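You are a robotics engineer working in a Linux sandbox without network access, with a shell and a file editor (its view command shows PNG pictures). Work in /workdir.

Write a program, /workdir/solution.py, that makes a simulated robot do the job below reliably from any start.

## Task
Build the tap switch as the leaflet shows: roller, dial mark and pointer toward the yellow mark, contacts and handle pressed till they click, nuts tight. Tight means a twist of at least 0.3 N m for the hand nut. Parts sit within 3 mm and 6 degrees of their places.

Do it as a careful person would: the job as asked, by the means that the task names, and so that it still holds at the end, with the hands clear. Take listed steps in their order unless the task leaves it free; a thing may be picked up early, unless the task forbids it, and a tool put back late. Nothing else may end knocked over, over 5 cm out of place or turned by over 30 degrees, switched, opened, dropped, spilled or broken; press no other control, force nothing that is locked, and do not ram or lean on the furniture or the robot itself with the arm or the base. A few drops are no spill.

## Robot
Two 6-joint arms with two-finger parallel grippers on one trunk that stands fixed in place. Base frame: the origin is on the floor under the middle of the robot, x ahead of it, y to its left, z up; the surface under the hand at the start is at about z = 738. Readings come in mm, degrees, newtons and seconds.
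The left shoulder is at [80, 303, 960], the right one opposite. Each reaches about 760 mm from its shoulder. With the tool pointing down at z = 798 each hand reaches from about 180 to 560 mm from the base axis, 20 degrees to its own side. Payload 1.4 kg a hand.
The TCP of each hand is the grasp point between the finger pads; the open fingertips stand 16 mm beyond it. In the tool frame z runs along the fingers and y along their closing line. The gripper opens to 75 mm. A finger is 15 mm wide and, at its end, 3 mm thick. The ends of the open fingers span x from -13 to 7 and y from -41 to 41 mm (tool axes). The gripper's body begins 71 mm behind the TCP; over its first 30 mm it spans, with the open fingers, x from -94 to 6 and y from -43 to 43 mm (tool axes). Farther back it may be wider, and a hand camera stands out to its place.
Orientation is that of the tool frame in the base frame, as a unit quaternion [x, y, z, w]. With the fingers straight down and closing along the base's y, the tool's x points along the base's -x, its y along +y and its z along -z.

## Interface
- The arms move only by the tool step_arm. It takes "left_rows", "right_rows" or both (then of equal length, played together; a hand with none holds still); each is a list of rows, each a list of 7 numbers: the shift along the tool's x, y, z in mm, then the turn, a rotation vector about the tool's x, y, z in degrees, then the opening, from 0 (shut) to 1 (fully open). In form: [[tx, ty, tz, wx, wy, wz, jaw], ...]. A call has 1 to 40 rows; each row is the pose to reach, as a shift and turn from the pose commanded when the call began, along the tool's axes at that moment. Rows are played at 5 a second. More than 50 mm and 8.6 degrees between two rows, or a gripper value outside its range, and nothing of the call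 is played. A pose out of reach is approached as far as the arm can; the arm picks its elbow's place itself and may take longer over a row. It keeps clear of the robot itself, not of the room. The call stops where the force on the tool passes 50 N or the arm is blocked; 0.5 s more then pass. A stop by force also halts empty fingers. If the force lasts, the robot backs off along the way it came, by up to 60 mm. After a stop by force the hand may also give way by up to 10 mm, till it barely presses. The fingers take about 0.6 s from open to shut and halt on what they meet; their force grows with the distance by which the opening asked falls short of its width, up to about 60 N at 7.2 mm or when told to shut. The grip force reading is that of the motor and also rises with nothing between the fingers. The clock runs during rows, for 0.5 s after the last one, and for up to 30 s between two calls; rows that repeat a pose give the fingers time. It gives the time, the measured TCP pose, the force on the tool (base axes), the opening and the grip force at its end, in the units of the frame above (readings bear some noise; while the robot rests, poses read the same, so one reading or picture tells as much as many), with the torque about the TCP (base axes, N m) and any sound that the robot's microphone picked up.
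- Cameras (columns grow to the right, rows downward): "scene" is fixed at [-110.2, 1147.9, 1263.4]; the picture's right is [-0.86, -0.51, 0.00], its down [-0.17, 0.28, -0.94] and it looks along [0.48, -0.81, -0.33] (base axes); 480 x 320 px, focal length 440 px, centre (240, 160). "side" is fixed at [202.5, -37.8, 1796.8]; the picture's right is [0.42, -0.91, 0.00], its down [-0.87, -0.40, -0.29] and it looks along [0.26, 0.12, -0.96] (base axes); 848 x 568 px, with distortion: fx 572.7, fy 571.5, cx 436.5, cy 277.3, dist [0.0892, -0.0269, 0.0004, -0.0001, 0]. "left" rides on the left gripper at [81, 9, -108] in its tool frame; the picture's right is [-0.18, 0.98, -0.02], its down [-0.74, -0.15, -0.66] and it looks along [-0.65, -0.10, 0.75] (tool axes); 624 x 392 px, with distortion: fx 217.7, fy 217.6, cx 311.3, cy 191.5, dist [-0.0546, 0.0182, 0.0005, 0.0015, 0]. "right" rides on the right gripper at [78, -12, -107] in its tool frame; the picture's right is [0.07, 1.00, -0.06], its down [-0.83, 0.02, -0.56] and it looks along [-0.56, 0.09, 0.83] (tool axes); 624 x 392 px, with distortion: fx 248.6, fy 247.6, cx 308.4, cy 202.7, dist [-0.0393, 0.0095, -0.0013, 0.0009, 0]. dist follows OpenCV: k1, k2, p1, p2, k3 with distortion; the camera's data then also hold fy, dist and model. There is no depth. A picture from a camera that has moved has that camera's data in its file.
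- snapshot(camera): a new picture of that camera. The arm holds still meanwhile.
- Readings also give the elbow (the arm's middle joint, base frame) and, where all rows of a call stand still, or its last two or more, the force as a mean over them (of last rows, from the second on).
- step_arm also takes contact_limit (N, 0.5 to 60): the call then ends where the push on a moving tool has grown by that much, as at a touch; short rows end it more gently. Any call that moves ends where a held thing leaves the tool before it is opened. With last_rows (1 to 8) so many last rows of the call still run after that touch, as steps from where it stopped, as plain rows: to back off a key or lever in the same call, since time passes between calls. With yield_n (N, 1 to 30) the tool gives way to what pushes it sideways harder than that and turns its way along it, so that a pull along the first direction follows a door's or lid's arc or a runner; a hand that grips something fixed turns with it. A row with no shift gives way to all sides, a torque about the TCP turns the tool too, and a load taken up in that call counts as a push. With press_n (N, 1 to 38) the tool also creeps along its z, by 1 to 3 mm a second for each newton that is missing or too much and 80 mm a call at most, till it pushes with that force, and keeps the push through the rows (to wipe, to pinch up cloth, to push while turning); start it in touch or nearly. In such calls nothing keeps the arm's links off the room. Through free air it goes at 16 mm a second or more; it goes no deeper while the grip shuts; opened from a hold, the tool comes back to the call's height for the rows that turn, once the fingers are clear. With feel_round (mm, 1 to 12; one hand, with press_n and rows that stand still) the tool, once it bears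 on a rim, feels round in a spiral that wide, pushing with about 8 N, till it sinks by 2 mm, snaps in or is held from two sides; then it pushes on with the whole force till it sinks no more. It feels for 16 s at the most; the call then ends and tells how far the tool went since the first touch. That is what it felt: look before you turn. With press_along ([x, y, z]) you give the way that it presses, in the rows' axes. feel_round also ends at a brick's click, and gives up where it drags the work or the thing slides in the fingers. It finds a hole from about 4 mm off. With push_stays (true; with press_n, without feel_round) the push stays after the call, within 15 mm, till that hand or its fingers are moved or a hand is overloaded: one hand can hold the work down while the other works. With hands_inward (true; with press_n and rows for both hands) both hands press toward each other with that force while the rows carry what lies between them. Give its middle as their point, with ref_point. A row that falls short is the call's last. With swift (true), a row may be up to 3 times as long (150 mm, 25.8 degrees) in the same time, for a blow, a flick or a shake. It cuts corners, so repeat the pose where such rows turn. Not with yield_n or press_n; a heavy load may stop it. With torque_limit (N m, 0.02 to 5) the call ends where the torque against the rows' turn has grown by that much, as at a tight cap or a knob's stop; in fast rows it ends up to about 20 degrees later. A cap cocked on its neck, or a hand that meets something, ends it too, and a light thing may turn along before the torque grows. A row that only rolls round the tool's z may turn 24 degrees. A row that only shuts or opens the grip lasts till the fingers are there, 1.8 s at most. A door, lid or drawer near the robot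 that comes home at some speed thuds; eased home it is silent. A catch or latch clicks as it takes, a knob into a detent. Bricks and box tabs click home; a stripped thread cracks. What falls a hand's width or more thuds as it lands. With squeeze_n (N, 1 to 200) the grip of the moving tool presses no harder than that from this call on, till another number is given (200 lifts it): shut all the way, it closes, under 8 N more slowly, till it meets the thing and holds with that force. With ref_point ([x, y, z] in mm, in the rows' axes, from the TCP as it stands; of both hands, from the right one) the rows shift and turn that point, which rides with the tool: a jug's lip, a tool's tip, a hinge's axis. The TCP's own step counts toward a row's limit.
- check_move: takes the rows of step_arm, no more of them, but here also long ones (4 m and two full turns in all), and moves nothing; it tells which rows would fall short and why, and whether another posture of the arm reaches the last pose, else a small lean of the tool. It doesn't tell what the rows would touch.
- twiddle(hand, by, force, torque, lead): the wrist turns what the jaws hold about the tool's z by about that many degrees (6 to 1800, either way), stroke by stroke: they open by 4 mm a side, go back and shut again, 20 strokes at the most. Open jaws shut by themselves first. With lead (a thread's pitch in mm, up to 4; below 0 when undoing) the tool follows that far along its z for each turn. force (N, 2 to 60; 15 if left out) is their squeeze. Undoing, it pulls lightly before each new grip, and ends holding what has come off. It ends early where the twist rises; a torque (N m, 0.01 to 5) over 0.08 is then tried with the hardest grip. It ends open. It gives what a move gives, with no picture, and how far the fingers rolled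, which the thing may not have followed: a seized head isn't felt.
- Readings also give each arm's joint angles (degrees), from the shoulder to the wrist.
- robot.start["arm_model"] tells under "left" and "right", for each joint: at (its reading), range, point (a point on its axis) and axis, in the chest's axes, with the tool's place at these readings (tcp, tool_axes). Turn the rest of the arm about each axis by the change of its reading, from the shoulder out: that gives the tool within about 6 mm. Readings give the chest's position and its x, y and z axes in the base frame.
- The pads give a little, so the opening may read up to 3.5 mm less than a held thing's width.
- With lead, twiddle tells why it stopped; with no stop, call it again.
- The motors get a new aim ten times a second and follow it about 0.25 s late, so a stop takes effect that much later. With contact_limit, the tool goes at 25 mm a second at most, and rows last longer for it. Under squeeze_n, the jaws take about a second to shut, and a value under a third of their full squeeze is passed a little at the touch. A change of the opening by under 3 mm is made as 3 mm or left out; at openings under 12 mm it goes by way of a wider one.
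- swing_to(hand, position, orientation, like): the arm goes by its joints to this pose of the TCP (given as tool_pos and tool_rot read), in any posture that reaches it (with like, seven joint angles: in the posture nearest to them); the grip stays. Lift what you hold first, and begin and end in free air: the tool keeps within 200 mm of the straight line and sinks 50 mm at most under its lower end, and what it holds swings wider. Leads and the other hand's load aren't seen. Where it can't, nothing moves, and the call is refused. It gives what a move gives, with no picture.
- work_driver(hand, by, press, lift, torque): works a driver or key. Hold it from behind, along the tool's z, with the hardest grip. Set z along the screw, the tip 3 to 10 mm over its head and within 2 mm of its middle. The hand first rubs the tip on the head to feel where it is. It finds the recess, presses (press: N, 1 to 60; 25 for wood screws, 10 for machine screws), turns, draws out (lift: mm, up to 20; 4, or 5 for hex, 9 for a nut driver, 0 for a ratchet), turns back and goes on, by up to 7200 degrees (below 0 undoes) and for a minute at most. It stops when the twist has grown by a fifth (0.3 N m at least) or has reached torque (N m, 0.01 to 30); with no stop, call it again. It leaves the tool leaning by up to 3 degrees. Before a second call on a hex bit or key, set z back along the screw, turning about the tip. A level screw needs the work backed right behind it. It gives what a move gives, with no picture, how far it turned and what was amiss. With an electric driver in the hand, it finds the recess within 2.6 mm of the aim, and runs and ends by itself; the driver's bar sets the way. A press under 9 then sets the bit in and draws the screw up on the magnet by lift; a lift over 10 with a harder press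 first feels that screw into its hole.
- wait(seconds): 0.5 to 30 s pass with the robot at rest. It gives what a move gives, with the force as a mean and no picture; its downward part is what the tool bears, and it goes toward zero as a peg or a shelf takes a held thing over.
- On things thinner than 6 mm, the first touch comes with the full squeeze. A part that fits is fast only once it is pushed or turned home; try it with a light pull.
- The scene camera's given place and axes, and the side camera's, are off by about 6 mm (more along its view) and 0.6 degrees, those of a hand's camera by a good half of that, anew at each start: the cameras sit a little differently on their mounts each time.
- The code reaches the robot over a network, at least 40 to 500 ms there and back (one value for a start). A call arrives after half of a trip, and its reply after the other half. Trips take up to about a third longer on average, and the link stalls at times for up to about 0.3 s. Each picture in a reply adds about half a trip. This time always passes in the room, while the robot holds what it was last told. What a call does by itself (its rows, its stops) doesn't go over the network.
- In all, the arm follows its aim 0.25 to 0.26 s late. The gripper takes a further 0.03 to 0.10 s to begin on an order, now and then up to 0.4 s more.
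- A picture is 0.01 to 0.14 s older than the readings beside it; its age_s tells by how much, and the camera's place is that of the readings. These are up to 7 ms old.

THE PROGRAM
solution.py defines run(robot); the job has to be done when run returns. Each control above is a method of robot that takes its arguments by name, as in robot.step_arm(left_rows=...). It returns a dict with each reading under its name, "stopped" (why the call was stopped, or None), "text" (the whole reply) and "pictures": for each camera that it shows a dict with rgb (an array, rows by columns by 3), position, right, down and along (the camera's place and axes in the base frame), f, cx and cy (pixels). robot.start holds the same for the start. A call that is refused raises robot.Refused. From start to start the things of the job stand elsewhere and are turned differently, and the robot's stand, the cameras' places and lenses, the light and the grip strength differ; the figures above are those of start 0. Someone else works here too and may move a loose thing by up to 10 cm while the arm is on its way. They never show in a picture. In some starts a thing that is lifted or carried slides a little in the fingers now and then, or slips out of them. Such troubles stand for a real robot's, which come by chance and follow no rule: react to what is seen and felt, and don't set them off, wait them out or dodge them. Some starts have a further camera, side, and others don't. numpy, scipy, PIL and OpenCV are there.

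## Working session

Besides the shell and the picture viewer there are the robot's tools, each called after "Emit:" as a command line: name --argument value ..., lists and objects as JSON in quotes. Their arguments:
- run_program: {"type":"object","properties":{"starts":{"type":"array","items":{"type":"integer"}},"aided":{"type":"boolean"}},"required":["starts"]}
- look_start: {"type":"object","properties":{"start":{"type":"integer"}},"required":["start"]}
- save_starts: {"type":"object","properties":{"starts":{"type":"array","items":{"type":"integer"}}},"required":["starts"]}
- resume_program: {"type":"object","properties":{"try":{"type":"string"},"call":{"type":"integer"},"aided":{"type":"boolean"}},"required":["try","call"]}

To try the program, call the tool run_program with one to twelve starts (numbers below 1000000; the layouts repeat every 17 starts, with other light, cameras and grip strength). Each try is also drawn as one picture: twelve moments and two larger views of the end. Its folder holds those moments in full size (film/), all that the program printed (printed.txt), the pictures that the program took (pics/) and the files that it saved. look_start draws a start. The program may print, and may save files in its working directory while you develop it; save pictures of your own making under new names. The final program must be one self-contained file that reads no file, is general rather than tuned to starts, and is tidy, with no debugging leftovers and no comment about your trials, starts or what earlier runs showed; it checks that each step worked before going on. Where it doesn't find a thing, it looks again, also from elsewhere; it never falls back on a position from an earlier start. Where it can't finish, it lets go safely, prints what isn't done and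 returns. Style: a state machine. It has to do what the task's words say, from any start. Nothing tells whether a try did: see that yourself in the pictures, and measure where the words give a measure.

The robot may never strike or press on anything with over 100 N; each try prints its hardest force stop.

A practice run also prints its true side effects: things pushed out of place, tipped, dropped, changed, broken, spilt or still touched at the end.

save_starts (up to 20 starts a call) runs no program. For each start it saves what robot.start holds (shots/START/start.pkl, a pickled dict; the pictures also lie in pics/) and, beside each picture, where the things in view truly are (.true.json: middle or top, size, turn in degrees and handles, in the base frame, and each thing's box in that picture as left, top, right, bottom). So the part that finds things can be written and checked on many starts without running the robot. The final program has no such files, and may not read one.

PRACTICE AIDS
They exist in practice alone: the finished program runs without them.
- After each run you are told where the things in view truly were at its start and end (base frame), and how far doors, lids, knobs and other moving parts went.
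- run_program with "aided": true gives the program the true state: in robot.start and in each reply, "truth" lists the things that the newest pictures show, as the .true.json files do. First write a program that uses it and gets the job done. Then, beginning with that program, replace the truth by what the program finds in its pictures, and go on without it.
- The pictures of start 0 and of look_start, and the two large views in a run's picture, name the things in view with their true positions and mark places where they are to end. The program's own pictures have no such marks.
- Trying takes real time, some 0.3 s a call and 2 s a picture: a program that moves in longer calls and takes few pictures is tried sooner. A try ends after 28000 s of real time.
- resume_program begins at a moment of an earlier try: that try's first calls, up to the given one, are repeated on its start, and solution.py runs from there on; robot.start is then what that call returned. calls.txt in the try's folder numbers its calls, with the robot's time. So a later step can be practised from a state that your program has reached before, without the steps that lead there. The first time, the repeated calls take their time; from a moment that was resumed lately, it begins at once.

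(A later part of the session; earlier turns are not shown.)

```bash
cd /workdir && cat build.sh && wc -l src/* && cat src/j_job.py
```

```text
#!/bin/bash
# build.sh [extra python lines...]  |  build.sh final
cd /workdir
if [ "$1" = final ]; then cat src/*.py | grep -v '^ *note(' > solution.py
else cat src/*.py dev/wrap.py > solution.py; for l in "$@"; do echo "$l" >> solution.py; done; fi
python3 -c "compile(open('solution.py').read(),'s','exec')" && wc -l solution.py
   84 src/a_geometry.py
  116 src/b_shapes.py
   41 src/c_kinematics.py
  190 src/d_view.py
  176 src/e_arm.py
  113 src/f_parts.py
   82 src/g_scene.py
  179 src/h_bench.py
  202 src/i_plan.py
  381 src/j_job.py
 1564 total


# ---------------------------------------------------------------- the job

class State(Enum):
    SURVEY = auto()
    FIND_BASE = auto()
    PLAN = auto()
    SEARCH = auto()
    TOW = auto()
    APPROACH = auto()
    NUDGE = auto()
    PICK_UP = auto()
    SET_DOWN = auto()
    INSERT = auto()
    PRESS = auto()
    TIGHTEN = auto()
    VERIFY = auto()
    RECOVER = auto()
    FINISH = auto()


# x, distance from the middle line, z and forward tilt of the hand for the pictures that cover the table
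LOOKOUTS = ((300, 380, 1000, 0), (430, 380, 1000, 15), (555, 360, 975, 25), (500, 120, 975, 25), (430, 130, 1000, 15),
            (300, 130, 1000, 0))


class Job:
    """A state machine: each state has a method of its name, which returns the next state."""

    def __init__(self, robot):
        self.robot = robot
        self.arms = [Arm(robot, hand) for hand in HANDS]
        self.bench = Bench(self.arms)
        self.arm = self.move = self.held = self.home = None
        self.leads = []  # places where a missing part may be
        self.random = np.random.default_rng(0)
        self.patience = 120  # plans that may still be made

    def run(self, state=State.SURVEY):
        while state:
            note("STATE", state.name, job=self)
            try:
                state = getattr(self, state.name.lower())()
            except (Setback, self.robot.Refused) as setback:
                print(f"{state.name}: {setback}")
                self.patience -= 3
                state = None if state is State.FINISH else State.RECOVER if self.patience > 0 else State.FINISH

    # ---- helpers

    def park(self, arm):
        arm.travel(shift(250, 480 * arm.side, 960) @ rot("z", 45 * arm.side) @ DOWN, self.bench.relief())

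    def call_up(self, arm):
        if self.arm not in (arm, None):
            self.park(self.arm)
        self.arm = arm
        return arm

    def look_from(self, arm, T):
        self.call_up(arm).jaw = FULL_OPENING
        arm.travel(T, self.bench.relief())
        return arm.look(self.bench.table)

    def look_over(self, arm):
        turn = rot("z", self.random.uniform(-25, 25) if self.bench.base else 0)
        return [self.look_from(arm, shift(x, y * arm.side, z) @ rot("y", -tilt) @ DOWN @ turn) for x, y, z, tilt in LOOKOUTS]

    def look_at(self, arm, place, count, nearest=False):
        """Views of a place from postures that differ as much as they can, or else just enough."""
        stand_off = [shift(*-arm.eye[:3, 3] - distance * np.array([-0.27, 0, 0.96])) for distance in (260, 320)]
        tools = np.array([shift(*place) @ rot("z", turn) @ rot("y", tilt) @ rot("x", lean) @ DOWN @ back for turn in TURNS
                          for tilt in (-30, -15, 0, 15, 30) for lean in (-20, 0, 20) for back in stand_off])
        (joints, leeway), (x, y, z) = arm.solve(tools), tools[:, :3, 3].T
        fine = (leeway > 8) & (z > self.bench.table + 145) & (y * arm.side > -200) & (x > 280) & (x < 560)
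        fine[fine] = self.bench.relief().gap(apply(tools[fine], arm.cloud(FULL_OPENING, 30)), 20) > 20
        tools, joints = tools[fine], joints[fine]
        novelty = self.random.uniform(0.8, 1, len(tools)) * (70 if nearest else 200)
        for _ in range(min(count, len(tools))):
            best = np.argmax(novelty - 0.2 * abs(joints - arm.joints).max(1))
            yield self.look_from(arm, tools[best])
            novelty = np.minimum(novelty, length((joints - joints[best]) * (1, 1, 1, 2, 2, 0.7)))

    def both_arms(self):
        return sorted(self.arms, key=lambda arm: arm is not self.arm)

    def forget(self, part):
        if part in self.bench.parts:
            self.leads = [point(part.pose, part.kind.shape.middle)]
            self.bench.parts.remove(part)

    def carry(self, T):
        """Takes the held part to a pose, and sees how it now sits in the fingers."""
        arm, part = self.arm, self.move.part
        arm.travel(T @ inverse(self.held), self.bench.relief([part]), apply(self.held, part.kind.skin))
        view = arm.look(self.bench.table)
        free, view.free = view.free, np.ones_like(view.free)
        axes = np.kron(np.eye(2), arm.pose[:3, :3])
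        kept, slid = (fit(view, part.kind.shape, arm.pose @ self.held, axes @ doubt @ axes.T,
                          [(gripper(round(arm.width)), arm.pose)], slide)
                      for doubt, slide in ((spread(2, 0.5, 1.5, 0.5, 2, 1), 8), (spread(6, 1, 6, 1, 12, 2), 20)))
        found = slid if slid.score > kept.score + 0.12 else kept
        note("in hand", kept.score * 100, slid.score * 100, found.share * 100, difference(inverse(arm.pose) @ found.pose, self.held), arm.width, view=view, items=[(part.kind.shape, found.pose)])
        if found.score < 0.2:
            raise Setback(f"the {part.kind.name} doesn't sit right in the fingers")
        self.held, view.free = inverse(arm.pose) @ found.pose, free
        return view

    def let_go(self, rise):
        self.arm.grip(self.move.width + 2 * PLAY)
        self.held = None
        self.arm.line(shift(z=rise) @ self.arm.pose)

    # ---- states

    def survey(self):
        """Finds the base, calibrates the arms on it, and finds the parts."""
        bench, views = self.bench, []
        self.arm = self.arms[1]
        for arm in self.arms:
            for y, z in (300, 900), (220, 930), (380, 880):
                self.call_up(arm).travel(shift(330, y * arm.side, z) @ rot("y", 10) @ DOWN, bench.relief())
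                if arm.find_eye(bench.table):
                    break
            views += self.look_over(arm)
        if not bench.discover_base(views):
            raise Setback("the base is not to be seen")
        closer = [view for arm in self.both_arms() for view in self.look_at(arm, bench.base.pose[:3, 3], 4)]
        bench.calibrate(views + closer)
        self.leads = bench.discover(views + closer)
        bench.fixtures = [(STAND, part.pose) for part in bench.parts if part.kind is bench.kinds.plate]
        return State.PLAN

    def find_base(self):
        """Calibrates the arms on the base, after it has been moved."""
        bench, place = self.bench, self.bench.base.pose[:3, 3]
        views = [view for arm in self.both_arms() for view in self.look_at(arm, place, 4)]
        if not bench.discover_base(views):
            return State.SURVEY
        bench.calibrate(views)
        self.leads = bench.discover(views)
        return State.PLAN

    def plan(self):
        """Chooses the next move: the base has to be at the work place, then the parts follow in the leaflet's order."""
        bench, kinds = self.bench, self.bench.kinds
        self.patience, self.move = self.patience - 1, None
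        loose, base_pose, reserved = [part for part in bench.parts if part.seat is None], bench.base.pose, []
        if self.patience > 0 and not bench.complete:
            return State.SEARCH
        if self.patience <= 0 or not loose:
            return State.FINISH
        if length(base_pose[:2, 3] - WORK_PLACE) > 30:
            self.move, way, loose = plan_tow(bench, self.arms)
            if self.move.cost == np.inf:
                return State.FINISH
            if not loose:
                return State.TOW
            base_pose, reserved = way[-1], [(kinds.base.shape, T) for T in way[::2]]
        kind = min((part.kind for part in loose), key=kinds.order.index)
        parts = [part for part in loose if part.kind is kind]
        router = Router(bench, self.arms, kind, base_pose, reserved)
        self.move = cheapest(map(router.first_move, parts))
        if reserved or self.move.cost > 1.2:
            router.add_stopovers()
            self.move = cheapest(map(router.first_move, parts))
        if self.move.cost == np.inf:
            self.move = cheapest(map(router.nudge, parts))
        return State.APPROACH if self.move.cost < np.inf else State.FINISH

    def search(self):
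        """Looks for missing parts, first where they are suspected, then all over the table."""
        bench = self.bench
        if self.leads:
            x, y, _ = self.leads.pop(0)
            arm = self.arm if y * self.arm.side > -100 else self.both_arms()[1]
            views = []
            for view in self.look_at(arm, (np.clip(x, 300, 580), y, bench.table), 3, nearest=True):
                views.append(view)
                if len(views) > 1:
                    bench.discover(views)
                if bench.complete:
                    break
        else:
            self.patience -= 10
            self.leads = bench.discover([view for arm in self.both_arms() for view in self.look_over(arm)])
        return State.PLAN

    def tow(self):
        """Tows the base by a stud."""
        move, bench = self.move, self.bench
        arm = self.call_up(move.arm)
        arm.jaw = 32
        arm.travel(shift(z=60) @ move.tool, bench.relief())
        found = bench.locate(bench.base, [arm.look(bench.table)], 8, 3)
        note("base", found.score * 100, difference(found.pose, bench.base.pose))
        if found.score < bench.SURE:
            return State.FIND_BASE
        tool = found.pose @ move.grasp
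        arm.follow([shift(z=35) @ tool, shift(z=18) @ tool, tool, tool])
        arm.settle(tool, 2)
        arm.grip(0, squeeze_n=200)
        if arm.width < 3:
            raise Setback("the fingers missed the stud")
        tools = move.way @ move.grasp
        arm.follow([*tools, tools[-1]], 11 * unit(np.gradient([*tools, tools[-1]], axis=0)[:, :3, 3]))
        note("towed", difference(arm.pose, tools[-1]), arm.width)
        arm.settle(tools[-1], 8, 3, 6)
        note("towed", difference(arm.pose, tools[-1]), arm.width, move.way[-1][:2, 3], heading(move.way[-1][:2, 0]))
        arm.follow([arm.pose])
        bench.base.pose = shift(*(point(arm.pose, PINCH) - point(tools[-1], PINCH))[:2]) @ move.way[-1]
        self.let_go(45)
        return State.FIND_BASE

    def approach(self):
        """Hovers over the part and sees whether it is still there."""
        move, bench = self.move, self.bench
        arm, part = self.call_up(move.arm), move.part
        arm.jaw = min(FULL_OPENING, 2 * part.kind.shape.radius + 20)
        arm.travel(shift(z=60) @ move.tool, bench.relief())
        view = arm.look(bench.table)
        found = bench.locate(part, [view], 8, enough=bench.LIKELY)
        note(arm.hand, part.kind.name, type(move).__name__, move.cost, found.score * 100, found.share * 100, found.pose[:3, 3], difference(found.pose, part.pose), view=view, items=[(part.kind.shape, found.pose)])
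        if found.score < (bench.LIKELY if part.kind is bench.kinds.spacer else bench.SURE - 0.05):
            self.forget(part)
            return State.SEARCH
        off = difference(found.pose, part.pose)
        move.follow(found.pose @ inverse(part.pose) if len(part.kind.twins(part.pose)) == 1 else shift(*off[:3]))
        part.pose = found.pose
        if length(off[:3]) > 12 or arm.solve(move.tool)[1] < -2:
            return State.PLAN
        return State.NUDGE if isinstance(move, Nudge) else State.PICK_UP

    def nudge(self):
        arm, tools = self.arm, self.move.tools
        arm.jaw = 0
        above = shift(z=35) @ tools[0]
        arm.follow([above, above, *(T for A, B in zip([above, *tools], tools) for T in between(A, B, 5)), tools[-1]])
        arm.line(shift(z=40) @ tools[-1])
        self.move.part.pose = self.move.outcome
        self.move.part.nudges += 1
        self.forget(self.move.part)
        return State.SEARCH

    def pick_up(self):
        arm, move = self.arm, self.move
        arm.jaw = min(FULL_OPENING, move.width + 2 * PLAY)
        arm.follow(shift(z=[50, 40, 28, 16, 6, 0, 0]) @ move.tool)
        note("down", difference(arm.pose, move.tool))
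        arm.settle(move.tool, (2.5, 2.5, 2), 2)
        arm.grip(0, squeeze_n=35)
        note("gripped", arm.width, move.width, difference(arm.pose, move.tool))
        if abs(arm.width - move.width) > 5:
            raise Setback(f"the fingers missed the {move.part.kind.name}")
        slip = difference(inverse(arm.pose) @ move.tool, np.eye(4)) * (1, 0, 1, 0, 1, 0)  # the pads set the rest right
        self.held = nudged(np.eye(4), slip) @ inverse(move.grasp)
        return State.SET_DOWN if move.seat is None else State.INSERT

    def set_down(self):
        arm, part, goal = self.arm, self.move.part, self.move.way[-1]
        above = shift(z=30) @ eased(goal @ inverse(self.held), 16)
        self.carry(above @ self.held)
        tool = eased(goal @ inverse(self.held), 16)
        arm.follow(shift(z=[18, 8, 3, 0, -2, -2]) @ tool)
        note("set", difference(arm.pose, tool), goal[:3, 3], difference(arm.pose @ self.held, goal))
        part.pose = shift(*difference(arm.pose, tool)[:2]) @ goal
        self.let_go(35)
        return State.PLAN

    def insert(self):
        """Puts the part on its pin, trying round about if it doesn't slide on at once."""
        arm, bench, part, seat = self.arm, self.bench, self.move.part, self.move.seat
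        kind, arm.heard = part.kind, ""
        view = self.carry(shift(z=kind.entry + 12) @ bench.base.pose @ seat)
        screens = bench.things([bench.base, part]) + [(kind.shape, arm.pose @ self.held)]
        found = fit(view, bench.kinds.base.shape, bench.base.pose, spread(4, 4, 3, 0.5, 0.5, 2), screens, 12)
        note("base", found.score * 100, found.share * 100, difference(found.pose, bench.base.pose), view=view, items=[screens[-1], (bench.kinds.base.shape, found.pose)])
        if found.score < bench.SURE:
            raise Setback("the base is not where it was")
        home = found.pose @ seat @ inverse(self.held)
        height = kind.entry
        for attempt in range(16):
            x, y, _ = point(rot("z", 137.5 * attempt), 0.65 * attempt ** 0.5 * X)
            turn = self.random.normal() * 40 / kind.shape.radius * (attempt > 1 and not kind.is_round)
            self.home = found.pose @ seat @ shift(x, y) @ rot("z", turn) @ inverse(self.held)
            above = shift(z=height + 3) @ self.home
            arm.follow([shift(z=max(above[2, 3] - arm.pose[2, 3], 0)) @ arm.pose, above, above])
            arm.settle(above, (0.8, 0.8, 2), 2 if attempt else 4)
            height = arm.lower(self.home)
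            note("tried", attempt, difference(arm.pose, home))
            if height < kind.short + 3:
                return State.TIGHTEN if kind is bench.kinds.nut else State.PRESS if kind.short else State.VERIFY
        raise Setback(f"the {kind.name} doesn't go on")

    def press(self):
        """Presses harder and harder till the part clicks."""
        arm = self.arm
        arm.grip(0, squeeze_n=200)
        for force in (16, 28, 38, 44):
            if "snap" not in arm.heard:
                arm.push_down(force)
                note("pressed", force, difference(arm.pose, self.home), arm.heard)
        return State.VERIFY

    def tighten(self):
        """Runs the nut down stroke by stroke, and twists it tight."""
        arm, move = self.arm, self.move
        opening = move.width + 2 * PLAY
        axis = shift(*point(self.home @ self.held, 12 * Z))
        tools = axis @ rot("z", heading(arm.pose[:2, 0]) - np.arange(-360, 361, 7.5)) @ rot("x", 180) @ shift(*-PINCH)
        free = (arm.solve(tools)[1] > 2) & Relief(self.bench.table, []).clear(apply(tools, arm.cloud(round(opening))), 3)
        blocked, at = np.flatnonzero(~free), 48
        first, last = blocked[blocked < at].max() + 1, blocked[blocked > at].min() - 1
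        note("range", first, last, arm.solve(tools)[1][30:66].round(), free[30:66] * 1)
        for stroke in range(45):
            arm.grip(opening)
            arm.follow([*tools[first:at + 1][::-1], tools[first]])
            arm.grip(0, squeeze_n=20)
            reply = arm.follow([*tools[first:last + 1], tools[last]], (0, 0, -2), torque_limit=0.25)
            at = first + abs(tools[first:last + 1, :2, 0] - arm.pose[:2, 0]).sum(1).argmin()
            note("stroke", stroke, at, arm.width, arm.twist * 100, difference(arm.pose, tools[at]), reply["stopped"], arm.heard)
            if reply["stopped"] or abs(arm.twist) > 0.15:
                break
        arm.grip(opening)
        arm.follow([*tools[first:at + 1][::-1], tools[first]])
        arm.grip(0, squeeze_n=200)
        for i in range(EXTRA.pop(0)):
            arm.follow([tools[first] @ rot("z", 2 * i + 2)] * 2, (0, 0, -3))
            note("twist", arm.width, arm.twist * 100, difference(arm.pose, tools[first]), difference(arm.reading, arm.aim)[5], arm.heard)
            if abs(arm.twist) > LIMIT[0] or arm.heard:
                break
        LIMIT.pop(0)
        arm.follow([arm.pose])
        return State.VERIFY

    def verify(self):
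        """Lets go and sees whether the part sits in its place."""
        arm, bench, part, seat = self.arm, self.bench, self.move.part, self.move.seat
        arm.relax()
        self.let_go(45)
        view = arm.look(bench.table)
        part.seat = seat
        base = fit(view, bench.kinds.base.shape, bench.base.pose, spread(4, 4, 3, 0.5, 0.5, 2), bench.things([bench.base]), 12)
        found = fit(view, part.kind.shape, base.pose @ seat, spread(0.4, 0.4, 6, 0.5, 0.5, 3), bench.things([part]), 12)
        note("seated", part.kind.name, base.score * 100, found.score * 100, difference(found.pose, base.pose @ seat), view=view, items=[(part.kind.shape, found.pose)], loud=1)
        return State.PLAN

    def recover(self):
        """Puts back what the hand still holds, or else has the part looked for."""
        arm, move = self.arm, self.move
        if not self.bench.base:
            return State.SURVEY
        arm.relax()
        if move and move.arm:
            move.arm.mishaps.append(move.tool if self.held is None else move.way[-1] @ move.grasp)
        if self.held is not None and arm.width > 4:
            arm.line(shift(z=move.part.kind.entry + 10) @ arm.pose, 40)
            move.way = move.way[:1]
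            return State.SET_DOWN
        if self.held is not None:
            move.part.pose = arm.pose @ self.held
        arm.grip(max(arm.width + 2 * PLAY, arm.jaw))
        arm.line(shift(z=45) @ arm.pose)
        self.held = None
        if move and move.part and move.part.seat is None:
            self.forget(move.part)
        return State.PLAN

    def finish(self):
        for arm in self.both_arms():
            arm.jaw = FULL_OPENING
            self.park(arm)
        for kind in self.bench.kinds.order:
            open_seats = len(kind.seats) - sum(part.kind is kind and part.seat is not None for part in self.bench.parts)
            if open_seats:
                print(f"Not done: {open_seats} x {kind.name}")


def run(robot):
    Job(robot).run()
```

```bash
cd /workdir && cat src/e_arm.py src/f_parts.py
```

```text
# ---------------------------------------------------------------- an arm

FULL_OPENING = 75.0
PINCH = np.array([0.0, 0.0, 11.0])  # where the pads hold, in the tool's frame
FRICTION_LAG = np.array([0.1, 0.28, 0.08, 0.1, 0.12, 0.12])  # degrees by which a moving joint trails
# How far the mount, the joints and the tool tend to be, and may be, from where the motors reckon them.
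ERROR_MEAN = np.r_[0, 0, 0, 0, -1.1, 0, 0, 1.75, 0, 0, 0, 0, 1.3, 0, -0.3, 0, -0.1, 0]
ERROR_SPREAD = np.r_[6, 6, 4, 0.4, 0.5, 0.5, 0.3, 0.5, 0.6, 3, 2, 2.5, 1, 0.8, 1.5, 0.25, 0.25, 0.25]


class Setback(Exception):
    """A step did not work and has to be planned anew."""


@lru_cache(64)
def gripper(width):
    heel, knuckle, root = (-67.9, 2.1, -58), (5.8, 7.5, -12.5), (6.1, 2.1, -53.4)
    tip = [(5.6, 0.1, 14.5), (-7, 0.1, 14.3), (5.6, 2.8, 14.5), knuckle, root, heel]
    back = [(5.8, 1, -12.5), knuckle, (6.1, 24.4, -53.4), root, (-30, 6, -58)]
    fingers = [Solid((np.array(piece) + (0, width / 2, 0)) * (1, side, 1), DARK)
               for side in (1, -1) for piece in (tip, back)]
    span = width / 2 + 28
    return Shape(fingers + [prism(rectangle(-30, 9, -span, span), -75, -51), prism(rectangle(-94, -30, -span, span), -75, -56),
                            prism(rectangle(-94, 9, -45, 45), -101, -64), turned([(32, -101), (32, -140)], x=-44)])


class Arm:
    """An arm with its camera. Poses are true ones; `errors` tells how the motors' readings differ from them."""

    def __init__(self, robot, hand):
        self.robot, self.hand, self.side = robot, hand, 1 if hand == "left" else -1
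        self.mount = shift(*robot.start["chest position"]) @ shift(60, 300 * self.side)
        self.errors, self.heard = ERROR_MEAN, ""
        self.take(robot.start)
        self.aim, self.jaw = self.reading, FULL_OPENING
        self.mishaps = []  # tool poses of moves that went wrong
        self.adrift = True  # the robot's own aim may differ from self.aim
        self.eye = inverse(self.reading) @ View(robot.start["pictures"][hand]).pose

    def take(self, reply):
        q, side = reply[f"{self.hand}_joint angles"], self.side
        self.joints = np.array([-side * q[0], q[1], q[3], q[4], side * (q[5] - 90), -side * q[6]])
        turn = Rotation.from_quat(reply[f"{self.hand}_tool_rot"]).as_matrix()
        self.reading = pose(reply[f"{self.hand}_tool_pos"], turn)
        self.rounding = inverse(chain(self.mount, self.joints)[-1]) @ self.reading
        self.width = reply[f"{self.hand}_width"]
        self.twist = reply[f"{self.hand}_ft_torque"][2]
        self.heard += str(reply.get("heard", ""))
        return reply

    def forward(self, joints, errors):
        return chain(nudged(self.mount, errors[:6]), joints + errors[6:12])[-1] @ nudged(np.eye(4), errors[12:])

    @property
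    def pose(self):
        return self.forward(self.joints, self.errors) @ self.rounding

    def solve(self, T):
        """Motor angles for tool poses, and how many degrees they keep from their limits (below 0: out of reach)."""
        flange = T @ inverse(nudged(np.eye(4), self.errors[12:]))
        true = solve_joints(nudged(self.mount, self.errors[:6]), flange)
        joints = true - self.errors[6:12]
        return joints, np.minimum(np.minimum(true, joints) - JOINT_LOW, JOINT_HIGH - joints).min(-1)

    @lru_cache(64)
    def cloud(self, width, step=16):
        """Points on the gripper and its camera."""
        camera = Solid(self.eye[:3, 3] + 20 * unit(np.array(list(itertools.product((-1, 0, 1), repeat=3)))))
        solids = gripper(min(width, FULL_OPENING)).solids[:-1] + [camera]
        return np.vstack([solid.skin(step if solid.tone else 1.5 * step) for solid in solids])

    def play(self, aims, **options):
        """Commands poses, as the motors reckon them, one row each; steps that are too long are divided."""
        rows = [self.aim]
        for aim in aims:
            step = difference(aim, rows[-1])
            rows += list(between(rows[-1], aim, int(max(length(step[:3]) / 48, length(step[3:]) / 8.4)) + 1))
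        for i in range(1, len(rows), 40):
            batch = np.array(rows[i:i + 40])
            steps = difference(inverse(self.aim) @ batch, np.eye(4))
            table = np.column_stack([steps, np.full(len(steps), self.jaw / FULL_OPENING)]).round(4).tolist()
            reply = self.take(self.robot.step_arm(**{f"{self.hand}_rows": table}, **options))
            fell_short = "out of reach" in reply["text"]
            self.adrift = (self.adrift and not reply["stopped"]) or fell_short or "press_n" in options
            self.aim = self.reading if reply["stopped"] or fell_short or "press_n" in options else batch[-1]
            if fell_short:
                raise Setback(f"the {self.hand} arm fell short of its aim")
            if reply["stopped"]:
                break
        return reply

    def follow(self, poses, force=(0, 0, 0), trim=0.0, **options):
        """Moves through poses, leading the soft joints so that the tool also exerts the force (N)."""
        targets = self.solve(np.array(poses))[0]
        aims, before, lead = [], self.joints, np.zeros(6)
        for joints, push in zip(targets, np.broadcast_to(force, (len(targets), 3))):
            frames = chain(self.mount, joints)
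            lead = np.clip(lead + 2 * (joints - before), -FRICTION_LAG, FRICTION_LAG)
            aims.append(joints + lead + trim + levers(frames, point(frames[-1], PINCH)) @ push / STIFFNESS)
            before = joints
        return self.play(chain(self.mount, np.clip(aims, JOINT_LOW, JOINT_HIGH))[-1], **options)

    def line(self, T, speed=100, **options):
        """Moves straight to a pose at so many mm a second."""
        count = int(length(T[:3, 3] - self.pose[:3, 3]) * 5 / speed) + 1
        return self.follow([*between(self.pose, T, count), T], **options)

    def travel(self, T, relief, load=(), clearance=22):
        """Moves to a pose, rising only as far as the things on the way demand. The load is points on the tool."""
        self.relax()
        start, end = self.solve(self.pose)[0], np.clip(self.solve(T)[0], JOINT_LOW, JOINT_HIGH)
        count = int(max(abs(end - start).max() / 7, length(T[:3, 3] - self.pose[:3, 3]) / 35)) + 2
        way = self.forward(np.linspace(start, end, count), self.errors)
        cloud = np.vstack([self.cloud(round(max(self.jaw, self.width))), np.reshape(load, (-1, 3))])
        needed = np.pad(np.maximum(clearance - relief.gap(apply(way, cloud), 20), 0), 1, "edge")
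        way = shift(z=np.max([needed[:-2], needed[1:-1], needed[2:]], 0)) @ way
        up, down = (int(length(A[:3, 3] - B[:3, 3]) / 22) + 1 for A, B in ((self.pose, way[0]), (way[-1], T)))
        reply = self.follow([*between(self.pose, way[0], up), *way, *between(way[-1], T, down + 1), T])
        if reply["stopped"]:
            raise Setback(f"the {self.hand} arm was stopped: {reply['stopped']}")

    def settle(self, T, tolerance, tries=4, most=1.5):
        """Corrects what friction has left between the tool and a pose."""
        trim = np.zeros(6)
        for _ in range(tries):
            if length((T[:3, 3] - self.pose[:3, 3]) / tolerance) < 1:
                break
            trim += 0.5 * (self.solve(T)[0] - self.solve(self.pose)[0])
            self.follow([T], trim=np.clip(trim, -most, most))

    def lower(self, home):
        """Sinks toward a pose in steps till it is there or held up, and tells how far above it the tool stays."""
        while True:
            aim = max(self.pose[2, 3] - home[2, 3] - 11, -3)
            self.line(shift(z=aim) @ home, 25)
            height = self.pose[2, 3] - home[2, 3]
            note("lower", aim, difference(self.pose, home))
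            if aim == -3 or height > aim + 4:
                return height

    def push_down(self, force):
        """Builds up a push where the tool stands, and takes it off again."""
        ramp = force * np.array([0.2, 0.4, 0.6, 0.8, 1, 1, 1, 1, 0.7, 0.4, 0.1, 0])
        self.follow([self.pose] * len(ramp), np.outer(ramp, (0, 0, -1)))

    def relax(self):
        """Commands the present pose outright, so that the aim is known again after the robot has moved by itself."""
        if self.adrift:
            self.aim, turn = self.reading, Rotation.from_matrix(self.reading[:3, :3]).as_quat()
            with contextlib.suppress(self.robot.Refused):
                self.take(self.robot.swing_to(hand=self.hand, position=self.aim[:3, 3].tolist(), orientation=turn.tolist()))
                self.adrift = False

    def grip(self, opening, **options):
        self.jaw = min(opening, FULL_OPENING)
        return self.play([self.aim] * 2, **options)

    def look(self, table):
        view = View(self.robot.snapshot(camera=self.hand)["pictures"][self.hand])
        view.arm, view.joints, view.rounding = self, self.joints, self.rounding
        view.pose = self.pose @ self.eye
        view.free = 1 - view.stencil(gripper(round(self.width)), self.pose, 2)
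        view.balance(table)
        return view

    def find_eye(self, table):
        """Finds the camera's true place on the hand from the fingers' outline."""
        self.grip(50)
        view = self.look(table)
        view.free[:] = 1
        found = fit(view, gripper(self.width), self.pose, spread(4, 4, 4, 0.35, 0.35, 0.35), (), 22, (6, 4, 2.5, 1.5))
        if found.score > 0.5:
            self.eye = inverse(found.pose) @ view.pose
        return found.score > 0.5


# ---------------------------------------------------------------- the parts
# A part's frame has its origin at the foot of its bore, z up and its mark toward -y. That of the base lies on its
# top face. Sizes are nominal; the catalogue scales them.

BASE_HEIGHT, STAND_HEIGHT = 27.5, 14.0
PINS, STUDS, MARK = circle(36, 0, n=6), circle(74, 0, n=2), np.array([0.0, -54, 0])
X, Y, Z = np.eye(3)
ALONG_X, ALONG_Y, ALONG_Z = rot("z", 90), np.eye(4), rot("x", 90)  # lines along which the jaws close
UPRIGHT, LYING, UPSIDE_DOWN = np.eye(4), rot("x", 90), rot("y", 180)
TURNS = np.arange(0, 360, 15)
STAND = Shape([prism(rectangle(-36, 36, -45, 45), -STAND_HEIGHT, 0)])  # what the dial plate first lies on


def base_shape():
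    solids = [prism(rectangle(-90, 90, -62.5, 62.5), -7.5, 0, WARM), prism(rectangle(-95, 95, -67.5, 67.5), -27.5, -7.5),
              turned([(3.5, 0), (3.5, 18.8), (2.9, 19.8)])]
    solids += [turned([(4, 0), (4, 63.5), (3.6, 64.5)], ANY, x) for x in STUDS[:, 0]]
    solids += [turned([(2.5, 0), (2.5, 12.1), (1.7, 13.1)], None, x, y) for x, y, _ in PINS]
    loops = [flat([(-12.6, -60.4), (12.6, -60.4), (0, -41.6)], 0.2), circle(2.9, 19.8)]
    loops += [circle(4.05, 1.35, x, y) for x, y in rectangle(-80, 80, -53, 53)]
    for x, y, _ in PINS:
        loops += [circle(8.2, 0.3, x, y), circle(1.7, 13.1, x, y), circle(1.4, 0.7, 1.55 * x, 1.55 * y)]
    return Shape(solids, [(loop, LIGHT, 1) for loop in loops])


def contact_shape():
    return Shape([turned([(6.2, 0), (6.8, 0.7), (6.8, 21.5), (5.1, 23.7)], GOLD)], [(circle(2.8, -0.1), DARK, -1)])


def rotor_shape():
    return Shape([turned([(8.2, 0), (8.2, 24.2)], WARM), prism(rectangle(-7.5, 7.5, -27.4, 7.6), 24.2, 29.3, WARM),
                  turned([(12.8, 0.3), (12.8, 21.5)], WARM, 0, -21.4), turned([(6.05, 29.3), (6.05, 55.5)], WARM),
                  prism(rectangle(-4.05, 4.05, -4.05, 4.05), 55.5, 66.5, ANY)])


def spacer_shape():
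    return Shape([turned([(10.9, 0), (10.9, 43.3)], ANY)],
                 [(circle(10.9, 43.4), ANY, 1), (circle(4.5, 43.4), DARK, 1), (circle(4.5, -0.1), DARK, -1)])


def plate_shape():
    half = np.vstack([flat([(39, -17.9), (90, -17.9), (90, 17.9), (39, 17.9)], 8.05), circle(43, 8.05, n=120)[9:52]])
    marks = [(np.vstack([half, half * [-1, -1, 1]]), ANY, 1), (flat([(-13, -40.4), (13, -40.4), (0, -19)], 8), GOLD, 1)]
    marks += [(circle(r, 8, x), DARK, 1) for r, x in ((4.9, -74), (7.2, 0), (4.9, 74))]
    return Shape([turned([(43, 0), (43, 8)]), prism(rectangle(-90, 90, -17.9, 17.9), 0, 8)], marks)


def nut_shape():
    return Shape([turned([(13, 0), (14.3, 1), (14.3, 16.3), (13, 17.6)], DARK)],
                 [(circle(r, z), tone, side) for r, tone in ((6, LIGHT), (4, DARK)) for z, side in ((17.7, 1), (-0.1, -1))])


def handle_shape():
    outlines = rectangle(-7.4, 7.4, 11, 31.9), rectangle(-11, 11, -11, 11), [(-11, -11), (11, -11), (1.9, -28.4), (-1.9, -28.4)]
    return Shape([prism(outline, 0, 24.2, DARK) for outline in outlines],
                 [(flat([(0, -27.2), (6.8, -3.9), (-6.8, -3.9)], 24.4), LIGHT, 1)])


@dataclass(eq=False)
class Kind:
    name: str
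    model: Shape
    spot: tuple  # colour, place and radius of the patch that it is noticed by
    postures: list  # how it can rest, the usual way first
    pinches: list  # place, closing line, width and drawback of each way to hold it
    places: list = ()  # where it belongs on the base
    lead_in: float = 0.0  # how far above its place it meets its pin
    short: float = 0.0  # how far above its place it stays till it is pressed or screwed down
    is_round: bool = False

    def rescale(self, scale):
        self.shape, self.entry = self.model.scaled(scale), scale * self.lead_in
        self.colour, self.patch, self.patch_radius = self.spot[0], scale * np.array(self.spot[1]), scale * self.spot[2]
        self.rests = [shift(z=R[2, 3] - apply(R, self.shape.corners)[:, 2].min()) @ R for R in self.postures]
        self.seats = [shift(*scale * np.array(place)) for place in self.places]
        self.skin = self.shape.skin(3 + self.shape.radius / 12)
        grasps = [(shift(*scale * np.array(place)) @ line @ rot("z", flip) @ rot("y", pitch) @ shift(*-PINCH),
                   scale * width, drawback)
                  for place, line, width, drawback in self.pinches for flip in (0, 180) for pitch in TURNS]
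        self.grasps, self.widths, self.drawbacks = (np.array(column) for column in zip(*grasps))

    def twins(self, T):
        """The poses that can't be told from T."""
        return T @ rot("z", TURNS if self.is_round and abs(T[2, 2]) > 0.9 else [0])


class Catalogue:
    def __init__(self):
        lines = rot("z", range(0, 180, 30))
        self.base = Kind("base", base_shape(), (warm_or_dark, (0, 0, 0), 78), [UPRIGHT],
                         [(stud + 48 * Z, line, 8, 0) for stud in STUDS for line in lines])
        self.contact = Kind("contact", contact_shape(), (warm, (0, 0, 12), 7), [LYING, UPRIGHT, UPSIDE_DOWN],
                            [((0, 0, 16), ALONG_X, 14, 0), ((0, 0, 8), ALONG_X, 14, 1.2), ((0, 0, 12), ALONG_Z, 24, 0.6)],
                            PINS, 13.1, 1.2, is_round=True)
        self.rotor = Kind("rotor", rotor_shape(), (warm, (0, -16, 14), 14),
                          [UPRIGHT, rot("y", 90) @ rot("z", -10), rot("y", -90) @ rot("z", 10)],
                          [((0, 0, 44), line, 12, 0) for line in lines], [(0, 0, 0)], 24)
        self.spacer = Kind("spacer", spacer_shape(), (dim, (0, 0, 43), 4.5), [UPRIGHT, LYING],
                           [((0, 0, 30), ALONG_X, 22, 0)], STUDS, 64.5, is_round=True)
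        self.plate = Kind("dial plate", plate_shape(), (warm, (0, -33, 8), 8), [shift(z=STAND_HEIGHT), UPRIGHT],
                          [((x, 0, 4), ALONG_Y, 36, abs(x) / 50 - 1) for x in (-72, -52, 52, 72)], [(0, 0, 44)], 23)
        self.nut = Kind("hand nut", nut_shape(), (dark, (0, 0, 10), 14), [UPRIGHT, LYING],
                        [((0, 0, 10), ALONG_X, 28, 0)], STUDS + 52 * Z, 12.5, 6, is_round=True)
        self.handle = Kind("handle", handle_shape(), (dark, (0, 6, 12), 18), [UPRIGHT, *rot("y", [90, -90])],
                           [((0, 0, 12), ALONG_X, 22, 0), ((0, 1.7, 12), ALONG_Y, 60, 1.2)], [(0, 0, 56)], 11, 1.2)
        self.order = [self.contact, self.rotor, self.spacer, self.plate, self.nut, self.handle]
        self.rescale(1.0)

    def rescale(self, scale):
        for kind in [self.base, *self.order]:
            kind.rescale(scale)
```

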